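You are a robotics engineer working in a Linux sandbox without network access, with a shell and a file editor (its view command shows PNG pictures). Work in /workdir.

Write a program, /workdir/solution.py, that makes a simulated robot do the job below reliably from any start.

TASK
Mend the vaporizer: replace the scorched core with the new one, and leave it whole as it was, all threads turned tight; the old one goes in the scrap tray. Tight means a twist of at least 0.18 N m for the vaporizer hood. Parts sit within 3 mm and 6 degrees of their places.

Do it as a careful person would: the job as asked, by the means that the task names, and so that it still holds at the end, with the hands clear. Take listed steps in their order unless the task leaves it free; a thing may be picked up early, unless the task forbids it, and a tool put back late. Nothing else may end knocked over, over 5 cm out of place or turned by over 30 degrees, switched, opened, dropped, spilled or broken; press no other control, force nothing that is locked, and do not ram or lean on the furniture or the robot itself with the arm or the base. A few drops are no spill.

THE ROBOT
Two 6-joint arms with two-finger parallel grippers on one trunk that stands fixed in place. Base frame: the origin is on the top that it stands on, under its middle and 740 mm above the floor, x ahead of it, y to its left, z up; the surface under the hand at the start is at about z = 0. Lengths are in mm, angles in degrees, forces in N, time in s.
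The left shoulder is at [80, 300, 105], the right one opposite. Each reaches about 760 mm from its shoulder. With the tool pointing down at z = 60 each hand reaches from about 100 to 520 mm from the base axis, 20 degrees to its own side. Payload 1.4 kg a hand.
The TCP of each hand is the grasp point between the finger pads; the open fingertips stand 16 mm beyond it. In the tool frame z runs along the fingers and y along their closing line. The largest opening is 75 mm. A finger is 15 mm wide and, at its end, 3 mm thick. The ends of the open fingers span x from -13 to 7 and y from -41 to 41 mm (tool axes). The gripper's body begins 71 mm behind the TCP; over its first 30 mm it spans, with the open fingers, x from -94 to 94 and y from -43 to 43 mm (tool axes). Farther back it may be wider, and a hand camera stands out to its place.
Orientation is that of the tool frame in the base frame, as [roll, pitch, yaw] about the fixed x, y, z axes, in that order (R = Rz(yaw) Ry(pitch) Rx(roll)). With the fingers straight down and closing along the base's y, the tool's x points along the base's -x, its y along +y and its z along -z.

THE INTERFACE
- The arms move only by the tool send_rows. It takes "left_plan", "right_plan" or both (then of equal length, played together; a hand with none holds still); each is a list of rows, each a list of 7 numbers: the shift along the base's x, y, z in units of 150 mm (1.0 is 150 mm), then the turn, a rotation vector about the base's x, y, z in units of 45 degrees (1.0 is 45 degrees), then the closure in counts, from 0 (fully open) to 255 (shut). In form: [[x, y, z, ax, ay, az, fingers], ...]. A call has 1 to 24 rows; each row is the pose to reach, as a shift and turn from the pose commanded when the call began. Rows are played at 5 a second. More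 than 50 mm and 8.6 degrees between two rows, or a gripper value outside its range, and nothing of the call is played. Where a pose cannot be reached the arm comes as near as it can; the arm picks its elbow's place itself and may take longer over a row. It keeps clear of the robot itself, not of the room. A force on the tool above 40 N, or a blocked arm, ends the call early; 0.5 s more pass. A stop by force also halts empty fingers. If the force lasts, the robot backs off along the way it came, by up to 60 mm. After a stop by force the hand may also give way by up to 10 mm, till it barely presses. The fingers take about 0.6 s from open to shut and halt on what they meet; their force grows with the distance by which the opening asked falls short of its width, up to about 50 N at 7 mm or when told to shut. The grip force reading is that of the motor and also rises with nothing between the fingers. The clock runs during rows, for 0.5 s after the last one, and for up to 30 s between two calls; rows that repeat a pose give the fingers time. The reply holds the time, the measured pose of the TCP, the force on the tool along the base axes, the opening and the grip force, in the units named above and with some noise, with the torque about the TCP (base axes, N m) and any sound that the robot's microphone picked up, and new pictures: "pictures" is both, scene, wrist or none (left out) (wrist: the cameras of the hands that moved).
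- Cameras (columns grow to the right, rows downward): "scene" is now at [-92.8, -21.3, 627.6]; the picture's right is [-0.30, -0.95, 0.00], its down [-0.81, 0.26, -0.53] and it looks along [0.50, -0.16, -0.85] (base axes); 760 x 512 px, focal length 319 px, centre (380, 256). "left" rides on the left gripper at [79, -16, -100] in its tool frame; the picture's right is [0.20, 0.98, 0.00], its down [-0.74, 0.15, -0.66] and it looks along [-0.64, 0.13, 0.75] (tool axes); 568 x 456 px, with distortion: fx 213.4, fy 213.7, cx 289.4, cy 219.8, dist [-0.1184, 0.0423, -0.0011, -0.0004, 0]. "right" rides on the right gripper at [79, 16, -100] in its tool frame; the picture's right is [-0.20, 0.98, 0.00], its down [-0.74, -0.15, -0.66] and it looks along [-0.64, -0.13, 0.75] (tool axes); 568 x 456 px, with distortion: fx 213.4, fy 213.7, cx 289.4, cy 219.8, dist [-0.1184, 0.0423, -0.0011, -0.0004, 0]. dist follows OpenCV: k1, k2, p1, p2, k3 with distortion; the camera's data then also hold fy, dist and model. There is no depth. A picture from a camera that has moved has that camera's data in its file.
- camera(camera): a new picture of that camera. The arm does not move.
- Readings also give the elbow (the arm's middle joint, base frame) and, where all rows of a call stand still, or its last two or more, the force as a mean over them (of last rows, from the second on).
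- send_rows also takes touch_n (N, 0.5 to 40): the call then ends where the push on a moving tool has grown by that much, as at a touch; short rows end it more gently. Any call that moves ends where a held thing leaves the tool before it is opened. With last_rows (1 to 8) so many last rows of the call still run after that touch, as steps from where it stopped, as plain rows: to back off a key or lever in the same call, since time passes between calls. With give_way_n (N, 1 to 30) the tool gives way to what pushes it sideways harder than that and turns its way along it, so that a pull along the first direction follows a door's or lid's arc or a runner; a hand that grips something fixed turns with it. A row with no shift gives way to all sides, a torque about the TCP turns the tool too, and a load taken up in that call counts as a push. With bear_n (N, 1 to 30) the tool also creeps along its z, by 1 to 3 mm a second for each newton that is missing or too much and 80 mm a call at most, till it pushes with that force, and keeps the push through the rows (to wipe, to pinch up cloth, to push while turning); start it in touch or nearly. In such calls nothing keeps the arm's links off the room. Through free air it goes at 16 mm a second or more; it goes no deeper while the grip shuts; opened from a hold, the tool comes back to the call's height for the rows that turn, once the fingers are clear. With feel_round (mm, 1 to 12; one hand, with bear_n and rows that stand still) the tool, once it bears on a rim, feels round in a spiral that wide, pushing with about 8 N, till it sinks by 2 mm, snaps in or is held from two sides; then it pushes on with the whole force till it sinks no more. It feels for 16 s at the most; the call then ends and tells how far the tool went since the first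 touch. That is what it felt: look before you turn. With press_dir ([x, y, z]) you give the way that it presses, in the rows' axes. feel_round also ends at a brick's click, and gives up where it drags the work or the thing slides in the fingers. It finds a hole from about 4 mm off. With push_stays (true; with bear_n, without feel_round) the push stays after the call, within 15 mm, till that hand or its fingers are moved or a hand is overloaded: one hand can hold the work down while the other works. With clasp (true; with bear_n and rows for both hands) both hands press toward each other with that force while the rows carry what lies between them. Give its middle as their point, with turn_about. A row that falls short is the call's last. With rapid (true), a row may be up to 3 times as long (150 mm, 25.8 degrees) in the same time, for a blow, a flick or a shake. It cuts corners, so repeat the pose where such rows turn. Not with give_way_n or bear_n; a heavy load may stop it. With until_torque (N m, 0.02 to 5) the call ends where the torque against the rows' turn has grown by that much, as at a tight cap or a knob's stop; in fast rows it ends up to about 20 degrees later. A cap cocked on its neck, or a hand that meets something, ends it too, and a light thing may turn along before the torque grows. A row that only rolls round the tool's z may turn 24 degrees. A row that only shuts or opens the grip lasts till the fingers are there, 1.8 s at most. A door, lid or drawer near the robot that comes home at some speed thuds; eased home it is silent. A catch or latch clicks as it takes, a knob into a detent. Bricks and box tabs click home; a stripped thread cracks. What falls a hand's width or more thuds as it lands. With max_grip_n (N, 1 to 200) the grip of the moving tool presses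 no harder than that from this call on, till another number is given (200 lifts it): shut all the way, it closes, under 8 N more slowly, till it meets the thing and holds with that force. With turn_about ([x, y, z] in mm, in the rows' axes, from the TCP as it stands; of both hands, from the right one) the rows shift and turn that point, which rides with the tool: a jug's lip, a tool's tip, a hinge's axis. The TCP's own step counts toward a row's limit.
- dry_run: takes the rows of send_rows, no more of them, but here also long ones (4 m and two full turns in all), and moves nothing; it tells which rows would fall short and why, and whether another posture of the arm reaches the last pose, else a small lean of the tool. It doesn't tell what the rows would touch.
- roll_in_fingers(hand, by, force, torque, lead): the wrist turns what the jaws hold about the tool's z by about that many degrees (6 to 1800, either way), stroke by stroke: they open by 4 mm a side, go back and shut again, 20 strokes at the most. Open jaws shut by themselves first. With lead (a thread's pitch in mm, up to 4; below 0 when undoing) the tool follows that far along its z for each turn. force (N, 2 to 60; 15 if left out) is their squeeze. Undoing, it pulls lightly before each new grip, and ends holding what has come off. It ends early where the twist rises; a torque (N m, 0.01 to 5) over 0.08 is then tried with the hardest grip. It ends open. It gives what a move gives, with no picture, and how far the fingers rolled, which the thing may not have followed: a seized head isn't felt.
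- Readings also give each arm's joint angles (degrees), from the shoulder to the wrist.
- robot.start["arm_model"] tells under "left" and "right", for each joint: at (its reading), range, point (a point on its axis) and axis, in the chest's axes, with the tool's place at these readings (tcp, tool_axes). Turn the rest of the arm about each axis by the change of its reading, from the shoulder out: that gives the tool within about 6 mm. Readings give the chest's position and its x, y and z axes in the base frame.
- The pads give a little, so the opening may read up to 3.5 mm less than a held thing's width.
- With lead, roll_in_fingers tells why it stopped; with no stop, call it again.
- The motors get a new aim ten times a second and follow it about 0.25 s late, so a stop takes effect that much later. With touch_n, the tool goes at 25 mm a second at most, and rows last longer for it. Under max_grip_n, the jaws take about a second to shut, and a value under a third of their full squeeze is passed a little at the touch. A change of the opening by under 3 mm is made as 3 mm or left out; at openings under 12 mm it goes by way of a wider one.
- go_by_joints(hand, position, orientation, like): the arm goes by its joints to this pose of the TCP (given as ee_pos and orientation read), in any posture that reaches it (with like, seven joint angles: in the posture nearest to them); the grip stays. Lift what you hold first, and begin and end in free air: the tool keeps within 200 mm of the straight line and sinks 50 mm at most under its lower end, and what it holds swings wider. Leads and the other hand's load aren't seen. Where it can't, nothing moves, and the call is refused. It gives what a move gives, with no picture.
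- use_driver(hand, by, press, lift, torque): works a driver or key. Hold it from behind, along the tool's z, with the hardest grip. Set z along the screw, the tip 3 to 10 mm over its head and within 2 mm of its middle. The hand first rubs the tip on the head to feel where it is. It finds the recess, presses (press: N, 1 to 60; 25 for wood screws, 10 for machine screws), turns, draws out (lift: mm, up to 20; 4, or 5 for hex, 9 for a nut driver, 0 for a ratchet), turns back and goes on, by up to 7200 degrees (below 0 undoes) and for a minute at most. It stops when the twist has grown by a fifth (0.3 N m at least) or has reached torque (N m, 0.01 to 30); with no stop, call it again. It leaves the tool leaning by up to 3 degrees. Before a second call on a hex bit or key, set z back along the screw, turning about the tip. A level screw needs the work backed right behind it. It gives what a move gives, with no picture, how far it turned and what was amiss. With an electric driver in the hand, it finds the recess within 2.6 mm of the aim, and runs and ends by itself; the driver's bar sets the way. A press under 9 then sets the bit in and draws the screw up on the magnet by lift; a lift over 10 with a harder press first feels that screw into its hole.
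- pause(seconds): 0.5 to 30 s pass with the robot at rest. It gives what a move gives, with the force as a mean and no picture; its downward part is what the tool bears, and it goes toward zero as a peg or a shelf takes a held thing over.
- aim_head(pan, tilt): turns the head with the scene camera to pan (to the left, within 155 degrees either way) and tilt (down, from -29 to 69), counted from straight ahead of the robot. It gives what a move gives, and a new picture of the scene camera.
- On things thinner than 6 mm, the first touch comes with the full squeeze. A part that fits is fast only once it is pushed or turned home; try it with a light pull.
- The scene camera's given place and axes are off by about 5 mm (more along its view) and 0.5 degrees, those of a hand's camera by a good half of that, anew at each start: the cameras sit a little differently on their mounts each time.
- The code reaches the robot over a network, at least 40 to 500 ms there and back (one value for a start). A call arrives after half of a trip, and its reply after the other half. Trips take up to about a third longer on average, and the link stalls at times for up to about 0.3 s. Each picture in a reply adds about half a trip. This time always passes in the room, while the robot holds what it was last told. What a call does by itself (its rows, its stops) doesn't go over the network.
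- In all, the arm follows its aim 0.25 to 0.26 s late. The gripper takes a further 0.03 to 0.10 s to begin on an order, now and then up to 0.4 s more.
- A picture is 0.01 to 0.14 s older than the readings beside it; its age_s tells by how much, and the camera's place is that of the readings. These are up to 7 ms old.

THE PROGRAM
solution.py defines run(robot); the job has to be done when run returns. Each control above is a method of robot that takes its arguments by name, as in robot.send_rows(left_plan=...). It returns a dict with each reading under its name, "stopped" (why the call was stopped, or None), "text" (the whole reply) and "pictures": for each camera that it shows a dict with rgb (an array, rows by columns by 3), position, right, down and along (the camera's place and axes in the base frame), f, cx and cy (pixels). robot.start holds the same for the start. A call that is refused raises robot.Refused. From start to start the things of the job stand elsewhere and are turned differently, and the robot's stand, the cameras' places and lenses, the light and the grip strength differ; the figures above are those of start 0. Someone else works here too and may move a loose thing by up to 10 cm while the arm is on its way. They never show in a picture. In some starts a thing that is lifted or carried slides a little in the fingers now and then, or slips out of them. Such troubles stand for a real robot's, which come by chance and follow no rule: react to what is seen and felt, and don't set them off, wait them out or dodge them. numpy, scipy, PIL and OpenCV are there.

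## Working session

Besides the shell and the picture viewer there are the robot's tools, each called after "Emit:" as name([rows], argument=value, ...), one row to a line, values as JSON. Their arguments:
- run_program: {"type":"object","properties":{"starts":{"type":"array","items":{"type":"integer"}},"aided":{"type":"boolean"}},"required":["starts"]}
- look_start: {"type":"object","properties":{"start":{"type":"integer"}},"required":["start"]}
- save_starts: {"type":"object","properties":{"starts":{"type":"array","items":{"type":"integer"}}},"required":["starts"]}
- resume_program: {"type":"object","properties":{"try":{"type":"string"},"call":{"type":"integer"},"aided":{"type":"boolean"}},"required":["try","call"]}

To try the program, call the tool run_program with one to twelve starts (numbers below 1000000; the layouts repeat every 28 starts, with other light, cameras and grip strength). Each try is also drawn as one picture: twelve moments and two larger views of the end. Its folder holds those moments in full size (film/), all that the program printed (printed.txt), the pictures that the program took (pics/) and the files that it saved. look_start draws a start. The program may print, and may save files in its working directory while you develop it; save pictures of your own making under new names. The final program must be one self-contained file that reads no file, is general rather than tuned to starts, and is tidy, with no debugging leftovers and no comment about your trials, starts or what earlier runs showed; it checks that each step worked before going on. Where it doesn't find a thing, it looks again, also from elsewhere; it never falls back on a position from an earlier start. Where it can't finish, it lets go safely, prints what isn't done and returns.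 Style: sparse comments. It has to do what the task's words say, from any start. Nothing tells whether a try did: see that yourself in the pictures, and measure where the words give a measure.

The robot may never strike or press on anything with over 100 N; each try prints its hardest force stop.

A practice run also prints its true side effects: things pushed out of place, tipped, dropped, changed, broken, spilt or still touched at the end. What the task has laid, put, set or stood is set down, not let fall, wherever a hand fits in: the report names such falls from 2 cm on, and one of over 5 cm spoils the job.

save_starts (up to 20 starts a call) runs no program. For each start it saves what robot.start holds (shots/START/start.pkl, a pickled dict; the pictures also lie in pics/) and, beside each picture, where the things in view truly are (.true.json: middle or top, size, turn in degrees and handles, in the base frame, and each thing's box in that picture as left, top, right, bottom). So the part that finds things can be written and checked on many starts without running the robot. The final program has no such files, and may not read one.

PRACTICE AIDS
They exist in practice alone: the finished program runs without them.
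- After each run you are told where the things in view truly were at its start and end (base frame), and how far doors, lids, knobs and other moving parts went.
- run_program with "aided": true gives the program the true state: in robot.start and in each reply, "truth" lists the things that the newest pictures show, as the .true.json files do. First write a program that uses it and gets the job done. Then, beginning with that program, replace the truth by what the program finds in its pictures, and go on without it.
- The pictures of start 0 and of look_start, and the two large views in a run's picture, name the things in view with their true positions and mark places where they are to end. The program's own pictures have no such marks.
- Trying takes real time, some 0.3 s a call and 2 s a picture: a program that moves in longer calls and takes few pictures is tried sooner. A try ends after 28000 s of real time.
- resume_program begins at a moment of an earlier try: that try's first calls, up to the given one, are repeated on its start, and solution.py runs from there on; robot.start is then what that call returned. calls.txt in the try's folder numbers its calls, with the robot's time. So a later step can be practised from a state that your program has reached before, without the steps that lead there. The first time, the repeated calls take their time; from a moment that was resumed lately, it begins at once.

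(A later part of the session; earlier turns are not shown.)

```bash
cd /workdir/dev; cat arm.py bench.py
```

```text
from shapes import *  #DEV

ROW_UNITS = np.array([150., 150, 150, 45, 45, 45])
LINK_MASSES = [(1, 80, 240, 1.3), (2, 200, 420, 1.), (3, 350, 390, .45), (4, 335, 350, .4), (5, 320, 280, .7)]
LINK_BALLS = [(0, 60, 50, 50), *[(1, 80, z, 45) for z in (105, 170, 235, 300, 369)],
              *[(2, x, 429, 42) for x in (140, 200, 260, 325)], (3, 360, 365, 45)]
# How far each joint trails its command, and where it rests, in degrees.
DRAG = np.array([.2, .33, .45, .3, .27, .28])
DROOP = np.array([0, -.03, .1, .02, 0, 0])


class Trouble(Exception):
    """The job cannot go on."""


class Mishap(Trouble):
    """A step went wrong and may be tried again."""


class Slipped(Mishap):
    """The grip has gone slack."""


class Arm:
    """One arm, with a running estimate of how its true pose differs from its readings."""

    def __init__(self, robot, side):
        self.robot, self.side, self.chain, self.shape = robot, side, Chain(side), HandShape(side)
        self.q, self.play, self.closure = None, 0., 0.
        self.state, self.cov = np.zeros(36), np.eye(36)
        self.take(robot.start)
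        self.cmd = self.read.copy()
        self.mount = inv(self.read) @ Picture(robot.start['pictures'][side]).pose

    def take(self, reply):
        self.reply = reply
        get = lambda name: np.array(reply[f'{self.side}_{name}'], float)
        self.read = pose(get('ee_pos'), Rot.from_euler('xyz', get('orientation'), degrees=True).as_matrix())
        self.width, self.force, self.twist = float(get('width')), float(get('finger_force')), get('torque')[2]
        joints = get('joint angles')[[0, 1, 3, 4, 5, 6]]
        q = self.chain.ik(self.read, joints)
        self.follow(joints if q is None else q)
        self.pose = moved(self.read, self.error(self.q))

    def follow(self, q):
        if self.q is not None:
            self.play = np.clip(self.play - (q[0] - self.q[0]) / .17, -1, 1)
            keep = np.ones(len(self.state))
            keep[3:12] = np.exp(-.03 - np.abs(q - self.q).max() / 25)
            self.state, self.cov = self.state * keep, self.cov * np.outer(keep, keep) + np.diag(1 - keep ** 2)
        self.q = q

    def error_terms(self, q):
        """The usual error of the reading, and its growth with each unknown: passing errors,
        joint zeros, sag under the arm's weight, play in the first joint and the lengths of the links."""
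        frames, (t, j) = self.chain.frames(q), self.chain.jacobian(q)
        load = np.zeros(6)
        for link, x, z, mass in LINK_MASSES:
            centre = apply(frames[link], [x, self.chain.foot[1], z])
            for i, f in enumerate(frames[:link + 1]):
                lever, axis = centre - apply(f, self.chain.points[i]), f[:3, :3] @ self.chain.axes[i]
                load[i] += .00981 * mass * (axis[1] * lever[0] - axis[0] * lever[1])
        shift = np.eye(6)[:, :3]
        terms = np.c_[0 * shift, j * .06, shift * .25, j * [.7, .7, .7, 1.5, 1.5, 1.5],
                      (j * load)[:, 1:5] * [.2, .2, .6, .6], j[:, 4] * np.tanh(load[4] / .05) * .3,
                      j[:, 0] * self.play * .06, np.kron(np.diag([.5, .3]), t[:3, :3]), shift * 1.5, shift @ frames[2][:3, :3]]
        return j @ (load * [0, .08, .08, .3, 0, 0]) + j[:, 0] * self.play * .16, terms

    def error(self, q):
        usual, terms = self.error_terms(q)
        return usual + terms @ self.state

    def joints_for(self, target, seed=None, margin=.7):
        q = self.chain.ik(target, seed)
        if q is not None:
            q = self.chain.ik(moved(target, -self.error(q)), q)
        return q if q is not None and (q > Q_LO + margin).all() and (q < Q_HI - margin).all() else None

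    def balls(self, q, width, load=()):
        frames, hand = self.chain.frames(q), np.vstack([self.shape.balls(width), *load])
        links = [[*apply(frames[i], [x, self.chain.foot[1], z]), r] for i, x, z, r in LINK_BALLS]
        return np.vstack([np.c_[apply(frames[-1] @ self.chain.tool, hand[:, :3]), hand[:, 3]], links])

    def send(self, commands, picture=False, **options):
        """Plays commanded poses; tells whether they ran to their end."""
        for i in range(0, len(commands), 24):
            part = commands[i:i + 24]
            rows = [[*map(float, gap(self.cmd, t) / ROW_UNITS), float(self.closure)] for t in part]
            extra = {'pictures': 'wrist'} if picture and i + 24 >= len(commands) else {}
            reply = self.robot.send_rows(**{self.side + '_plan': rows}, **extra, **options)
            self.take(reply)
            self.cmd = self.read.copy() if reply['stopped'] or 'out of reach' in reply['text'] else part[-1]
            note(self)  #DEV
            if 'left the tool' in (reply['stopped'] or ''):
                raise Slipped(reply['stopped'])
            if reply['stopped'] and 'until_torque' not in options:
                raise Mishap(reply['stopped'])
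            if reply['stopped']:
                return False
        return True

    def drive(self, path, rest=1, **options):
        """Goes through joint positions, leading each joint by its friction."""
        commands, last, held = [self.cmd], self.q, self.chain.ik(self.cmd, self.q)
        lead = np.zeros(6) if held is None else (held - last + DROOP).clip(-DRAG, DRAG)
        for q in path:
            lead, last = (lead + 5 * (q - last)).clip(-DRAG, DRAG), q
            commands += between(commands[-1], self.chain.fk(q + lead - DROOP), 48, 8.4)
        return self.send(commands[1:] + commands[-1:] * rest, **options)

    def move(self, *targets, step=15., turn=7., **options):
        """Goes through true poses in straight lines."""
        path = [self.q]
        for a, b in zip((self.pose, *targets), targets):
            for t in between(a, b, step, turn):
                path.append(self.joints_for(t, path[-1]))
                if path[-1] is None:
                    raise Mishap(f'the {self.side} arm cannot reach {t[:3, 3].round()}')
        return self.drive(path[1:], **options)

    def settle(self, target, across, down, hover=10.):
        """Comes down to a pose. Short moves are lost in the friction, so a miss is tried again from above."""
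        aim = target
        for slack in (1, 1, 1.15, 1.3, 1.5, 2):
            self.move(raised(aim, hover), raised(aim, hover), aim, step=9)
            miss = gap(self.pose, target)[:3]
            if norm(miss / [across, across, down]) < slack or abs(miss[2]) > 5:
                return
            aim = moved(target, (gap(target, aim)[:3] + .5 * miss).clip(-2, 2))

    def set_width(self, width, **options):
        self.closure = 255 * (1 - np.clip(width, 0, 75) / 75)
        self.send([self.cmd] * 3, **options)

    def relax(self):
        self.send(between(self.cmd, self.read, 4, 3))

    def picture(self):
        if self.side not in self.reply['pictures']:
            self.send([self.cmd], picture=True)
        pic = Picture(self.reply['pictures'][self.side])
        pic.pose, pic.hand = self.pose @ self.mount, self.shape.bodies(self.pose, self.width)
        return pic

    def find_mount(self):
        """Finds where the camera sits from how it sees the fingers."""
        pic = self.picture()
        pic.pose, pic.ground = self.mount, 'room'
        motion, found, _ = pic.fit(self.shape.bodies(pose(), self.width), [], self.mount[:3, 3], [3, 3, 3, .35, .35, .35])
        print('   mount', found, (inv(motion) @ self.mount)[:3, 3])  #DEV
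        if found > .6:
            self.mount = inv(motion) @ self.mount
        return found > .6

    def sight(self, site, bodies, others, doubt):
        """Corrects the estimate of the arm from bodies that stand on the table at the site,
        which may have shifted and turned by about doubt. Gives the site's new pose."""
        pic, pivot = self.picture(), site[:3, 3] + [0, 0, 80]
        carry = np.eye(6)
        carry[:3, 3:] = np.radians(np.cross(np.eye(3), pivot - self.pose[:3, 3]).T)
        h = -carry @ self.error_terms(self.q)[1]
        h[[0, 1, 5], [0, 1, 2]] = 1
        cov = self.cov.copy()
        cov[[0, 1, 2], [0, 1, 2]] += np.square([doubt, doubt, .7 * doubt])
        spread = h @ cov @ h.T + np.diag([.15, .15, .15, .1, .1, .1]) ** 2
        motion, found, info = pic.fit(bodies, pic.hand + others, pivot, np.linalg.cholesky(spread))
        seen = np.r_[apply(motion, pivot) - pivot, rotvec(motion)]
        print('   sight', round(found, 2), seen, 'sd', np.sqrt(np.diag(spread)))  #DEV
        if found < .5:
            return None
        gain = cov @ h.T @ inv(spread)
        self.state = self.state + gain @ seen
        self.cov = cov - gain @ (spread - inv(inv(spread) + info)) @ gain.T
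        site = moved(site, [*self.state[:2], 0, 0, 0, self.state[2]])
        self.state[:3] = 0
        self.pose = moved(self.read, self.error(self.q))
        return site
from arm import *  #DEV
from typing import NamedTuple
from scipy.spatial.distance import cdist

CELL, CORNER = 8., np.array([-100., -850])
CELLS = np.dstack([*np.meshgrid(np.arange(-100, 800, CELL), np.arange(-850, 850, CELL), indexing='ij')])
HOME, PITCH, TIGHT, FIRM, NIP = 62., 3., .27, .45, 8.5
HEAD_POST = lathe('hand', (0, 0), (45, 0), (45, 400), (0, 400)), pose([25, 0, 0])


class Thing:
    def __init__(self, name, shapes, radius, height, colours, usual):
        self.name, self.shapes, self.radius, self.height, self.colours = name, shapes, radius, height, colours
        self.usual = usual
        self.pose, self.carrier, self.doubt, self.lost = pose(), None, 0., True

    def bodies(self, at=None):
        return [(shape, self.pose if at is None else at) for shape in self.shapes]

    @property
    def centre(self):
        return apply(self.pose, UP * self.height / 2)

    def stances(self, spot):
        """The ways it may stand there, each with how far it may be off."""
        return [(pose(spot, turned(heading)), [18, 18, 0, 0, 0, 14]) for heading in range(0, 180, 30)]


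class Sighting(NamedTuple):
    """merit: about 1 for a usual match. members: the thing and the riders seen on it."""
    merit: float
    pose: np.ndarray
    members: list
    doubt: float


class Hold(NamedTuple):
    """Where the fingertips go on a part. They shut to the opening `stop`, with at most `squeeze` newtons."""
    height: float
    width: float
    squeeze: float
    lean: float
    side: float = 0.
    stop: float = 0.

    @property
    def opening(self):
        return self.width + (14 if self.side or self.stop else 20)

    def tool(self, pitch):
        corner = 7 * abs(np.sin(np.radians(pitch))) * bool(self.stop)
        return hand_pose([0, self.side, self.height + corner], 0, pitch)


# Held across, the soft ring turns oval and would not go over the core.
BY_WALL = [Hold(12.5, 7.5, 15, 2, side=side) for side in (14.7, -14.7)]
DEEP = [Hold(height, 37, 200, 2, stop=33) for height in (1, 4, 7)]


class Part(Thing):
    """seat, entry: the height of its foot when in place, and when just clear of what it sits on."""

    def __init__(self, name, shape, colours, usual, seat, entry, hold):
        super().__init__(name, [shape], shape.radius, shape.height, colours, usual)
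        self.seat, self.entry, self.hold = seat, entry, hold

    def span(self, at):
        """Its lowest and highest point."""
        r, z = self.shapes[0].rz.T
        along, across = at[2, 3] + z * at[2, 2], r * norm(at[:2, 2])
        return (along - across).min(), (along + across).max()

    def resting(self, spot, heading=0., tilt=0.):
        at = pose(spot, turned(heading, tilt)) @ pose(-UP * self.height / 2)
        return raised(at, spot[2] - self.span(at)[0])

    def stances(self, spot):
        off = 5 + self.height / 10
        return ([(self.resting(spot, 0, tilt), [off, off, 2.5, 0, 0, 0]) for tilt in (0, 180)]
                + [(self.resting(spot, heading, 96), [off, off, 2.5, 6, 6, 18]) for heading in range(0, 360, 40)])

    def balls(self, at):
        ring = [[self.radius * np.cos(a), self.radius * np.sin(a), z]
                for a in np.arange(8) * np.pi / 4 for z in (0, self.height / 2, self.height)]
        return np.c_[apply(at, ring), np.zeros(len(ring))]


def box_mean(image, uv, half):
    """The mean of an image over squares round these pixels."""
    total, size = cv2.integral(np.float32(image), sdepth=cv2.CV_64F), image.shape[::-1]
    (u0, v0), (u1, v1) = (np.rint(uv + .5 + s * half[:, None]).clip(0, size).astype(int).T for s in (-1, 1))
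    return (total[v1, u1] - total[v0, u1] - total[v1, u0] + total[v0, u0]) / ((u1 - u0) * (v1 - v0)).clip(1)


class Bench:
    """What is known about the table and the things on it."""

    def __init__(self):
        self.base = Thing('vaporizer', BASE, 90, 76, ['wood', 'teal'], .27)
        self.tray = Thing('scrap tray', TRAY, 78, 22, ['tray'], .35)
        self.old = Part('scorched core', core('scorch'), ['scorch'], .45, 64, 76, Hold(34, 24, 25, 12))
        self.new = Part('new core', core('ceramic'), ['ceramic'], .65, 64, 76, Hold(34, 24, 25, 12))
        self.ring = Part('seal ring', RING, ['red'], .45, 87, 105, Hold(8.3, 37, 200, 2, stop=34.3))
        self.chamber = Part('herb chamber', CHAMBER, ['gold', 'black', 'steel'], .35, 97, 105, Hold(17, 37, 25, 15))
        self.cap = Part('screen cap', CAP, ['gold'], .45, 125, 131, Hold(17, 37, 20, 12))
        self.hood = Part('vaporizer hood', HOOD, ['teal'], .3, 71, 141, Hold(69, 54, 35, 20))
        self.mouth = Part('mouthpiece', MOUTH, ['wood', 'black'], .35, 146, 158, Hold(37, 15, 25, 20))
        self.parts = [self.old, self.new, self.ring, self.chamber, self.cap, self.hood, self.mouth]
        self.things = [self.base, self.tray, *self.parts]
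        for part, carrier in ((self.old, self.base), (self.ring, self.base), (self.chamber, self.base),
                              (self.cap, self.chamber), (self.hood, self.base), (self.mouth, self.hood)):
            part.pose, part.carrier = pose(UP * (HOME if part is self.hood else part.seat)), carrier
            part.doubt, part.lost = 1.5, False
        self.bare = np.zeros(CELLS.shape[:2], bool)
        self.room = np.zeros(self.bare.shape)

    def group(self, thing):
        """The thing and all that it carries."""
        return [thing] + [t for rider in self.parts if rider.carrier is thing for t in self.group(rider)]

    def others(self, *things):
        return [t for t in self.things if not t.lost and t not in things]

    def bodies(self, things):
        return [body for t in things for body in t.bodies()]

    def shift(self, thing, to):
        motion = to @ inv(thing.pose)
        for t in self.group(thing):
            t.pose = motion @ t.pose

    def map_table(self, pic):
        """Notes where the table is seen bare; room is the distance to what is not accounted for."""
        uv = pic.project(np.dstack([CELLS, np.zeros(self.bare.shape)]))
        self.bare |= pic.inside(uv) & (pic.sample(uv, pic.shows('table')) > .8)
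        known = self.bare.copy()
        for t in self.others():
            if t.pose[2, 3] < 10:
                known |= norm(CELLS - t.centre[:2], axis=2) < t.radius + 10
        known = ndimage.median_filter(known, 3)
        self.room = CELL * (ndimage.distance_transform_edt(known) - ndimage.distance_transform_edt(~known))

    def room_at(self, pts):
        return ndimage.map_coordinates(self.room, ((pts[:, :2] - CORNER) / CELL).T, order=1, mode='nearest')

    def distance(self, pts, skip):
        """How far points are from the things; unknown ground counts as a heap that is better avoided."""
        heap = np.maximum((pts[:, 2] + 2 * self.room_at(pts)) / 2.2, pts[:, 2] - 270)
        heap[pts[:, 0] < 130] = 200
        solid = [shape.distance(apply(inv(t), pts)) for shape, t in self.bodies(self.others(*skip)) + [HEAD_POST]]
        return np.min(solid, 0), heap

    def refine(self, thing, pic, spread, pivot=None, squash=np.eye(4)):
        """Fits a thing to the picture near where it is thought to be; tells whether it is there."""
        others = pic.hand + self.bodies(self.others(*self.group(thing)))
        bodies = thing.bodies(thing.pose @ squash) + self.bodies(self.group(thing)[1:])
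        motion, found, _ = pic.fit(bodies, others, thing.centre if pivot is None else pivot, spread)
        seen(thing, motion @ thing.pose, found, pic)  #DEV
        if found < .45:
            return False
        self.shift(thing, motion @ thing.pose)
        return True

    def spots(self, thing, pic, others):
        """Places on the table, tray or plate where the picture has an unexplained patch of the thing's colours."""
        coarse = np.dstack(np.meshgrid(*[np.arange(1.5, n, 4) for n in pic.size]))
        expected = np.uint8(pic.cast(coarse.reshape(-1, 2), others)[3]).reshape(coarse.shape[:2])
        expected = cv2.resize(expected, pic.size, interpolation=cv2.INTER_NEAREST)
        known = likeness(pic.tones, expected)
        spots = np.c_[CELLS.reshape(-1, 2), np.zeros(CELLS.size // 2)]
        for t, half, level in ((self.base, [66, 61], PLATE), (self.tray, [60, 45], 4)):
            if thing in self.parts and not t.lost:
                spots[(np.abs(apply(inv(t.pose), spots)[:, :2]) < half).all(1), 2] = level
        middles = spots + UP * min(thing.radius, thing.height / 2)
        uv, scale = pic.project(middles), pic.f[0] / apply(inv(pic.pose), middles)[:, 2].clip(30)
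        wide = scale * (1.6 * max(thing.radius, thing.height / 2) + 10)
        free = pic.inside(uv) * (3 * box_mean(known * (expected < STUFF['hand']), uv, wide) - .5).clip(0, 1)
        for colour in thing.colours:
            own = pic.shows(colour) * (1 - known)
            patch = box_mean(own, uv, .8 * thing.radius * scale) - 2 * box_mean(own, uv, wide)
            for _ in range(3):
                i = (patch * free).argmax()
                if patch[i] * free[i] > .04:
                    yield spots[i]
                    free[norm(spots - spots[i], axis=1) < thing.radius + 8] = 0

    def guesses(self, thing, pic, others):
        if thing in self.parts and pic.inside(pic.project(apply(self.base.pose, UP * thing.entry))):
            for z in np.arange(HOME if thing is self.hood else thing.seat, thing.entry + 3, 9):
                yield raised(self.base.pose, z), [3, 3, 4, 5, 5, 0]
            for heading in range(0, 360, 45) if thing is self.ring else ():
                cocked = pose(apply(self.base.pose, UP * (thing.entry - 2)), turned(heading, 30))
                yield cocked @ pose([4, 0, -3]), [3, 3, 3, 9, 9, 0]
        for spot in self.spots(thing, pic, others):
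            yield from thing.stances(spot)

    def rate(self, members, at, spread, pic, others):
        """Fits a thing and its riders from a guess, and rates how well edges and colours then suit the picture."""
        thing = members[0]
        bodies = [(shape, at @ inv(thing.pose) @ t) for shape, t in self.bodies(members)]
        motion, found, _ = pic.fit(bodies, others, apply(at, UP * thing.height / 2), spread)
        own, rim, in_view = pic.agreement([(s, motion @ t) for s, t in bodies], others) if found > .3 else (0, 0, 0)
        self.detail = found, own, rim, in_view  #DEV
        away = norm((apply(motion @ at, UP * thing.height / 2) - thing.centre)[:2])
        merit = found ** 2 * own * rim * np.sqrt(in_view) / thing.usual * (1 + .7 * np.exp(-(away / 50) ** 2))
        return Sighting(merit, motion @ at, members, max(2.5, (norm(at[:3, 3] - pic.pose[:3, 3]) - 140) / 35))

    def sight(self, thing, pic):
        """The best match for a thing in a picture."""
        group = self.group(thing)
        others = pic.hand + self.bodies(self.others(*group))
        lying = 8 < tilt_of(thing.pose) < 172
        tilt, off = 2.5 * (lying or thing.pose[2, 3] > 13), thing.doubt
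        guesses = list(self.guesses(thing, pic, others))
        if not thing.lost:
            guesses.append((thing.pose, [off, off, 2, tilt, tilt, 6 * lying] if thing in self.parts else [8, 8, 0, 0, 0, 4]))
        sets = [group] + [[thing]] * (thing in self.parts and len(group) > 1)
        best = max([self.rate(members, *guess, pic, others) for guess in guesses for members in sets],
                   key=lambda s: s.merit, default=Sighting(0, thing.pose, group, 0))
        seen(thing, best.pose, best.merit, pic, 'any', len(best.members))  #DEV
        return best

    def accept(self, thing, sighting, least=.55):
        thing.lost = sighting.merit < least
        if thing.lost:
            return False
        for t in set(self.group(thing)) - set(sighting.members):
            t.lost, t.carrier = True, None
        flipped = thing is self.ring and tilt_of(sighting.pose) > 100
        self.shift(thing, sighting.pose @ pose(UP * thing.height, turned(0, 180)) if flipped else sighting.pose)
        on_base = thing in self.parts and thing.span(thing.pose)[0] > PLATE - 8
        thing.doubt, thing.carrier = sighting.doubt, self.base if on_base else None
        return True

    def find(self, thing, pic):
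        return self.accept(thing, self.sight(thing, pic))

    def place_of(self, part):
        low, at = part.span(part.pose)[0], inv(self.base.pose) @ part.pose
        sunk = at[2, 3] - part.seat
        if norm(at[:2, 3]) < 3.5 and tilt_of(at) < 4.5 and (-11 if part is self.hood else -2.5) < sunk < 2.5:
            return 'seat'
        if part is self.old and (np.abs(apply(inv(self.tray.pose), part.centre)) < [60, 45, 34]).all():
            return 'tray'
        stands = tilt_of(at) < 8 and (low < 13 or part is self.ring and abs(low - PLATE) < 3)
        return 'aside' if stands else 'astray'
```

```bash
cd /workdir/dev; sed -n 1,330p job.py
```

```text
from bench import *  #DEV
from contextlib import suppress


class Handler:
    """Finds, picks up and puts down the parts."""

    def __init__(self, robot):
        self.robot, self.bench = robot, Bench()
        self.head = np.array(robot.start['pictures']['scene']['position'])
        self.arms = [Arm(robot, 'right'), Arm(robot, 'left')]
        self.arm, self.hold, self.held, self.in_hand = self.arms[0], None, None, None

    @property
    def idle(self):
        return self.arms[self.arm is self.arms[0]]

    def clearance(self, path, width=None, skip=()):
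        """At each joint position: the arm's distance from known things, and a cost for coming near anything."""
        bench, load = self.bench, []
        skip = [t for thing in skip for t in bench.group(thing)]
        if self.held and not skip:
            skip = bench.group(self.held)
            load = [t.balls(self.in_hand @ inv(self.held.pose) @ t.pose) for t in skip]
        balls = np.vstack([self.arm.balls(q, width or self.arm.width, load) for q in path])
        other = self.idle.balls(self.idle.q, self.idle.width)
        solid, heap = bench.distance(balls[:, :3], skip)
        solid = np.minimum(solid, (cdist(balls[:, :3], other[:, :3]) - other[:, 3]).min(1) - 15) - balls[:, 3]
        solid = np.minimum(solid, 4 * (balls[:, 2] - balls[:, 3]) + 3 + 100 * (balls[:, 3] > 44))
        solid, heap = (d.reshape(len(path), -1).min(1) for d in (solid, heap - balls[:, 3]))
        return solid, 10 * np.exp(-solid / 7) + np.logaddexp(0, (5 - heap) / 7)

    def above(self, tool, z):
        """Joints that lift the tool to that height, leaning as much as it takes."""
        for lean in range(0, 45, 5):
            lifted = raised(tool, max(0, z - tool[2, 3]))
            axis = turned(self.arm.chain.bearing(tool[:3, 3]))[:, 1]
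            q = self.arm.joints_for(moved(lifted, [0, 0, 0, *(-lean * axis)]), margin=2)
            if q is not None:
                return q

    def travel(self, goal, **options):
        """Goes to a pose over or round whatever stands in the way."""
        arm, end = self.arm, self.above(goal, 0)
        if end is None:
            raise Mishap(f'the {arm.side} arm cannot reach {goal[:3, 3].round()}')

        def rated(*stops):
            path = [arm.q]
            for q in (*stops, end):
                way = gap(arm.chain.fk(path[-1]), arm.chain.fk(q))
                steps = int(max(norm(way[:3]) / 13, norm(way[3:]) / 3.5, np.abs(q - path[-1]).max() / 4)) // 2 * 2 + 2
                path += list(np.linspace(path[-1], q, steps + 1)[1:])
            solid, cost = self.clearance(path[1:])
            height = np.mean([arm.chain.fk(q)[2, 3] for q in path[::4]])
            return cost.sum() + .03 * len(path) + .03 * height * bool(self.held), solid.min(), path[2::2]

        low = max(arm.pose[2, 3], goal[2, 3])
        ways = [()] + [(self.above(arm.pose, z), self.above(goal, z)) for z in np.arange(low, max(290, low + 1), 30)]
        best = min((rated(*way) for way in ways if all(q is not None for q in way)), key=lambda r: r[0])
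        if best[1] < 4:
            for d in np.random.default_rng(0).normal([0, 0, 30, 0, 0, 0], [25, 25, 25, 8, 8, 15], (120, 6)):
                aside = moved(arm.pose, d)
                way = arm.joints_for(aside, arm.q, 2), self.above(aside, 260), self.above(goal, 260)
                if all(q is not None for q in way):
                    best = min(best, rated(*way), key=lambda r: r[0])
        print('   travel', round(best[0], 1), 'clear', round(best[1], 1), 'rows', len(best[2]))  #DEV
        arm.drive(best[2], **options)

    def approach(self, part, at, hold, pitch, free):
        """The best way for the hand to be on a part that lies so, leaning from its axis by pitch:
        cost and the part's pose turned toward the hand. free: the part may lie in any direction."""
        arm, centre, tilt = self.arm, apply(at, UP * part.height / 2), tilt_of(at)
        bearing = arm.chain.bearing(centre)
        if free or not 8 < tilt < 172:
            tilts = [tilt, -tilt] if 8 < tilt < 172 else [180 * round(tilt / 180)]
            ways = [(turn, t) for turn in (0, 20, -20, 40, -40, 60, -60, 80, -80, 100, -100) for t in tilts]
        else:
            ways = [(wrap(azimuth(s * at[:3, 2]) - bearing), s * tilt) for s in (1, -1)]
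        best = np.inf, None
        for turn, tilt in ways:
            if abs(turn) / 60 > best[0] or not -55 < wrap(pitch - tilt) < 85:
                continue
            frame = pose(centre, turned(bearing + turn, tilt)) @ pose(-UP * part.height / 2)
            tool = frame @ hold.tool(pitch)
            low = arm.joints_for(raised(tool, 3), margin=3)
            high = None if low is None else arm.joints_for(raised(tool, self.lift_for(part, at)), low, 2.5)
            if high is not None:
                solid, cost = self.clearance([low, high], hold.opening, [part])
                if solid.min() > 2 and cost.sum() + abs(turn) / 60 < best[0]:
                    best = cost.sum() + abs(turn) / 60, frame
        return best

    def lift_for(self, part, at):
        on_stack = norm(apply(inv(self.bench.base.pose), at[:3, 3])[:2]) < 20
        return max(part.entry - at[2, 3], 0) + 8 if on_stack else 25

    def plan(self, part, holds, targets):
        """How to take the part so that it can be put at one of the targets, which come with a cost:
        the hold, the pitch, and the part's pose now and there."""
        best, upright, ring = (np.inf, None), tilt_of(part.pose) < 15, part is self.bench.ring
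        for hold in holds:
            for more in (0, 5, -6, 10, 16, 24, 33, 42) if upright else np.arange(-180, 180, 4) - hold.lean:
                pitch = hold.lean + more
                extra = abs(more) / ((4 if ring else 12) if upright else (20 if ring else 200))
                if extra > best[0] or upright and more < 0 and self.bench.mouth.carrier is part:
                    continue
                cost, start = self.approach(part, part.pose, hold, pitch, False)
                for price, target in targets:
                    if cost + extra + price < best[0]:
                        further, end = self.approach(part, target, hold, pitch, True)
                        best = min(best, (cost + extra + price + further, (hold, pitch, start, end)), key=lambda b: b[0])
        print('   plan', part.name, round(best[0], 1), best[1] and (best[1][0].height, best[1][1], heading_of(best[1][2]).round(), heading_of(best[1][3]).round(), tilt_of(best[1][3]).round(), best[1][3][:3, 3]))  #DEV
        return best[1]

    def free_spot(self, part, arms):
        """A bare place in easy reach, where the part is not in the way of the hand at another thing."""
        bench, spots = self.bench, np.c_[CELLS.reshape(-1, 2), np.full(CELLS.size // 2, 15)]
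        cost = norm(spots[:, :2] - part.centre[:2], axis=1) / 70 + np.exp((part.radius + 45 - bench.room.ravel()) / 14)
        cost += 1e3 * (~ndimage.binary_erosion(bench.bare).ravel() | (spots[:, 0] < 150))
        for arm in arms:
            out = spots[:, :2] - arm.chain.foot
            cost += ((norm(out, axis=1) - 290) / 110) ** 4 + np.exp((45 - bench.room_at(spots[:, :2] + 60 * unit(out))) / 20)
        for t in bench.others(*bench.group(part)):
            if t.carrier is None:
                margin = 80 if bench.hood in (t, part) and t is not bench.base else 50
                cost += np.exp((part.radius + margin - t.shapes[0].distance(apply(inv(t.pose), spots))) / 12)
        if cost.min() > 40:
            raise Trouble(f'there is no room to put the {part.name} down')
        return spots[cost.argmin()] * [1, 1, 0]

    def arms_as_bodies(self, arms):
        return [(Balls(arm.balls(arm.q, arm.width) + [0, 0, 0, 3]), pose()) for arm in arms]

    def scene(self, spot):
        d = spot - self.head
        reply = self.robot.aim_head(pan=float(azimuth(d)), tilt=float(min(68, -azimuth([norm(d[:2]), d[2]]))))
        note_scene(reply)  #DEV
        return self.scene_picture(reply)

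    def scene_picture(self, reply):
        pic = Picture(reply['pictures']['scene'])
        pic.hand = self.arms_as_bodies(self.arms)
        self.bench.map_table(pic)
        return pic

    def observe(self, along=()):
        """A picture from the hand. Near the vaporizer it also serves to correct the arm's estimate."""
        arm, bench, base = self.arm, self.bench, self.bench.base
        arm.picture()
        self.carry_along()
        if norm(arm.pose[:2, 3] - base.pose[:2, 3]) < 70 and not base.lost:
            site = arm.sight(base.pose, bench.bodies([base, *along]), bench.bodies(bench.others(base, *along)), base.doubt)
            if site is None:
                base.lost = True
                raise Mishap('the vaporizer is not where it was')
            bench.shift(base, site)
            base.doubt = .5
            self.carry_along()
        pic = arm.picture()
        pic.hand += self.arms_as_bodies([self.idle])
        bench.map_table(pic)
        return pic

    def lookout(self, bearing):
        return hand_pose(np.r_[self.arm.chain.foot, 0] + turned(bearing) @ [230, 0, 250], bearing, 35)

    def views(self, near):
        yield self.observe()
        yield self.scene(near)
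        for turn in (0, 40, -40, 80, -80):
            self.travel(self.lookout(np.clip(self.arm.chain.bearing(near) + turn, -70, 70)), picture=True)
            yield self.observe()
            yield self.scene(near)

    def search(self, thing):
        """Looks for a thing from one place after another, and grows less particular as it goes."""
        near = thing.centre if thing.pose[0, 3] else np.r_[self.arm.chain.foot * .6 + [330, 0], 0]
        sightings = []
        for pic in self.views(near):
            sightings.append(self.bench.sight(thing, pic))
            if self.bench.accept(thing, max(sightings, key=lambda s: s.merit), max(.45, 1 - .08 * len(sightings))):
                return
        raise Trouble(f'the {thing.name} is nowhere to be seen')

    def carry_along(self):
        if self.held:
            self.bench.shift(self.held, self.arm.pose @ self.in_hand)

    def check_hold(self):
        """Sees how the part sits in the fingers."""
        arm, part, hold = self.arm, self.held, self.hold
        pic = self.observe()
        give = 1 - arm.width / hold.width if hold.stop else 0
        spread = np.kron(np.eye(2), arm.pose[:3, :3]) * ([2.5, 1.2, 3.5, 3, 5, .01] if part is self.bench.ring else [2.5, .5, 2.5, .7, 4, .01])
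        if abs(arm.width - (hold.stop or hold.width)) > 4 or not self.bench.refine(
                part, pic, spread, apply(arm.pose, 9 * UP), np.diag([1, 1 - give, 1, 1])):
            raise Mishap(f'the {part.name} is not in the fingers')
        self.in_hand = inv(arm.pose) @ part.pose

    def look_at(self, part):
        """Holds the hand over a part and finds its exact pose, wherever it has got to."""
        arm, bench = self.arm, self.bench
        for _ in range(6):
            if part.lost:
                self.search(part)
            top = max(t.span(t.pose)[1] for t in bench.group(part)) + 22 + 60 * (part.doubt > 7)
            far = norm(part.centre[:2] - arm.chain.foot)
            view = hand_pose([*part.centre[:2], max(top, 50)], arm.chain.bearing(part.centre), 15 + max(0, far - 420) / 6)
            if norm(gap(arm.pose, view)[:3]) > 20:
                self.travel(self.clear_of_things(view), picture=True)
            close = part.doubt < 7
            if bench.find(part, self.observe()) and close and norm(part.centre[:2] - view[:2, 3]) < 30:
                return
        raise Trouble(f'the {part.name} cannot be made out')

    def clear_of_things(self, tool):
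        """The pose, raised till the hand is well clear."""
        for z in np.arange(tool[2, 3], 260, 15):
            q = self.above(tool, z)
            if q is None or self.clearance([q])[0][0] > 10:
                return raised(tool, z - tool[2, 3])
        return raised(tool, max(0, 260 - tool[2, 3]))

    def grip(self, part, squeeze=None):
        arm, hold, ask = self.arm, self.hold, self.hold.stop
        arm.set_width(ask, max_grip_n=squeeze or hold.squeeze)
        for _ in range(5 * (hold is self.bench.ring.hold)):
            if abs(arm.force - NIP) < 2.5 or arm.width < 34.7:
                break
            ask += (arm.force - NIP) / 8
            arm.set_width(43)
            arm.set_width(ask)
        if abs(arm.width - hold.width + 1) > 3.5 + bool(hold.stop):
            raise Mishap(f'the fingers missed the {part.name}')
        self.held, self.in_hand, self.taken_at = part, inv(arm.pose) @ part.pose, arm.pose
        self.in_hand[1, 3] = -hold.side

    def release(self):
        self.carry_along()
        if norm(gap(self.arm.cmd, self.arm.read)) > 4:
            self.arm.relax()
        self.held = None
        self.arm.set_width(self.hold.opening)

    def reach_for(self, part, pitch, frame):
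        arm, tool = self.arm, frame @ self.hold.tool(pitch)
        self.bench.shift(part, frame)
        if abs(arm.width - self.hold.opening) > 3:
            arm.set_width(self.hold.opening)
        over = raised(tool, max(arm.pose[2, 3] - tool[2, 3], 25))
        if norm(gap(arm.pose, over)) > 12:
            self.travel(over)
        arm.settle(tool, 2, 1 if part is self.bench.ring else 2.5)

    def lift(self, part):
        arm, up = self.arm, raised(self.arm.pose, self.lift_for(part, part.pose) + 2)
        part.carrier = None
        try:
            arm.move(up, step=self.lift_step if self.hold.stop else 6, picture=True)
        except Slipped:
            if not self.hold.stop:
                raise
            with suppress(Slipped):  # the ring gives way as it comes off the core
                arm.move(up, picture=True)
        if self.hold.stop and arm.force > 4.5:
            arm.move(self.taken_at, step=3)
            self.held = None
            part.hold = part.hold._replace(height=part.hold.height + 1)
            raise Mishap('the core came along with the ring')
        self.check_hold()
    lift_step = 16  #DEV

    def tool_for(self, target):
        """The tool's pose that brings the held part to the target; the part may turn about its own axis."""
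        spin = heading_of(inv(self.in_hand))
        return target @ pose(r=turned(-spin)) @ inv(self.in_hand)

    def height_over(self, target):
        return (self.arm.pose @ self.in_hand)[2, 3] - target[2, 3]

    def set_down(self, part, target):
        arm = self.arm
        arm.move(self.tool_for(raised(target, 9)), step=8)
        for depth in (3, 8, 13, 19):
            arm.move(self.tool_for(raised(target, -depth)), step=3)
            if self.height_over(target) + depth > 3:
                break
        if self.height_over(target) > 12:
            raise Mishap(f'something is in the way under the {part.name}')

    def insert(self, part, heading):
        """Lowers the held part into its seat, working it round a little where it catches."""
        arm, bench = self.arm, self.bench
        seat = lambda z: pose([*self.axis_under(part), z], turned(heading))
        stages = [(part.entry, part.seat)]
        if part is bench.hood:
            stages = [(part.entry, part.entry - 10), (bench.base.height, part.seat)]
        elif self.hold.side:  # the finger inside the ring lands on the core
            stages = [(part.entry, part.entry - apply(inv(self.in_hand), 16 * UP)[2])]
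        self.travel(self.tool_for(seat(part.entry + 9)), picture=True)
        for entry, end in stages:
            for attempt in range(4):
                if attempt or entry != part.entry:
                    arm.move(self.tool_for(seat(entry + 9)), step=6, picture=True)
                self.check_hold()
                arm.settle(self.tool_for(seat(entry + 2)), 1.1, 4, 7)
                down = self.tool_for(seat(end - 3))
                arm.move(down, step=3, picture=True)
                self.check_hold()
                for radius in (2.5, 4):
                    if part.pose[2, 3] > end + 2.2 and part is not bench.ring:
                        print('WIGGLE', part.name, radius)  #DEV
                        arm.move(*[moved(down, radius * turned(a)[:, 0]) for a in range(0, 450, 45)], down, picture=True)
                        self.check_hold()
                if part.pose[2, 3] < end + 2.2 and tilt_of(part.pose) < 7:
                    break
                print('RETRY', part.name)  #DEV
            else:
                arm.move(self.tool_for(seat(part.entry + 9)), step=6)
                raise Mishap(f'the {part.name} does not go into its seat')

    def axis_under(self, part):
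        bench = self.bench
        under = {bench.ring: bench.new, bench.chamber: bench.new, bench.cap: bench.chamber}.get(part, bench.base)
        return (.7 * under.centre + .3 * bench.base.centre)[:2]

    def let_go(self, part):
        bench = self.bench
        self.release()
```

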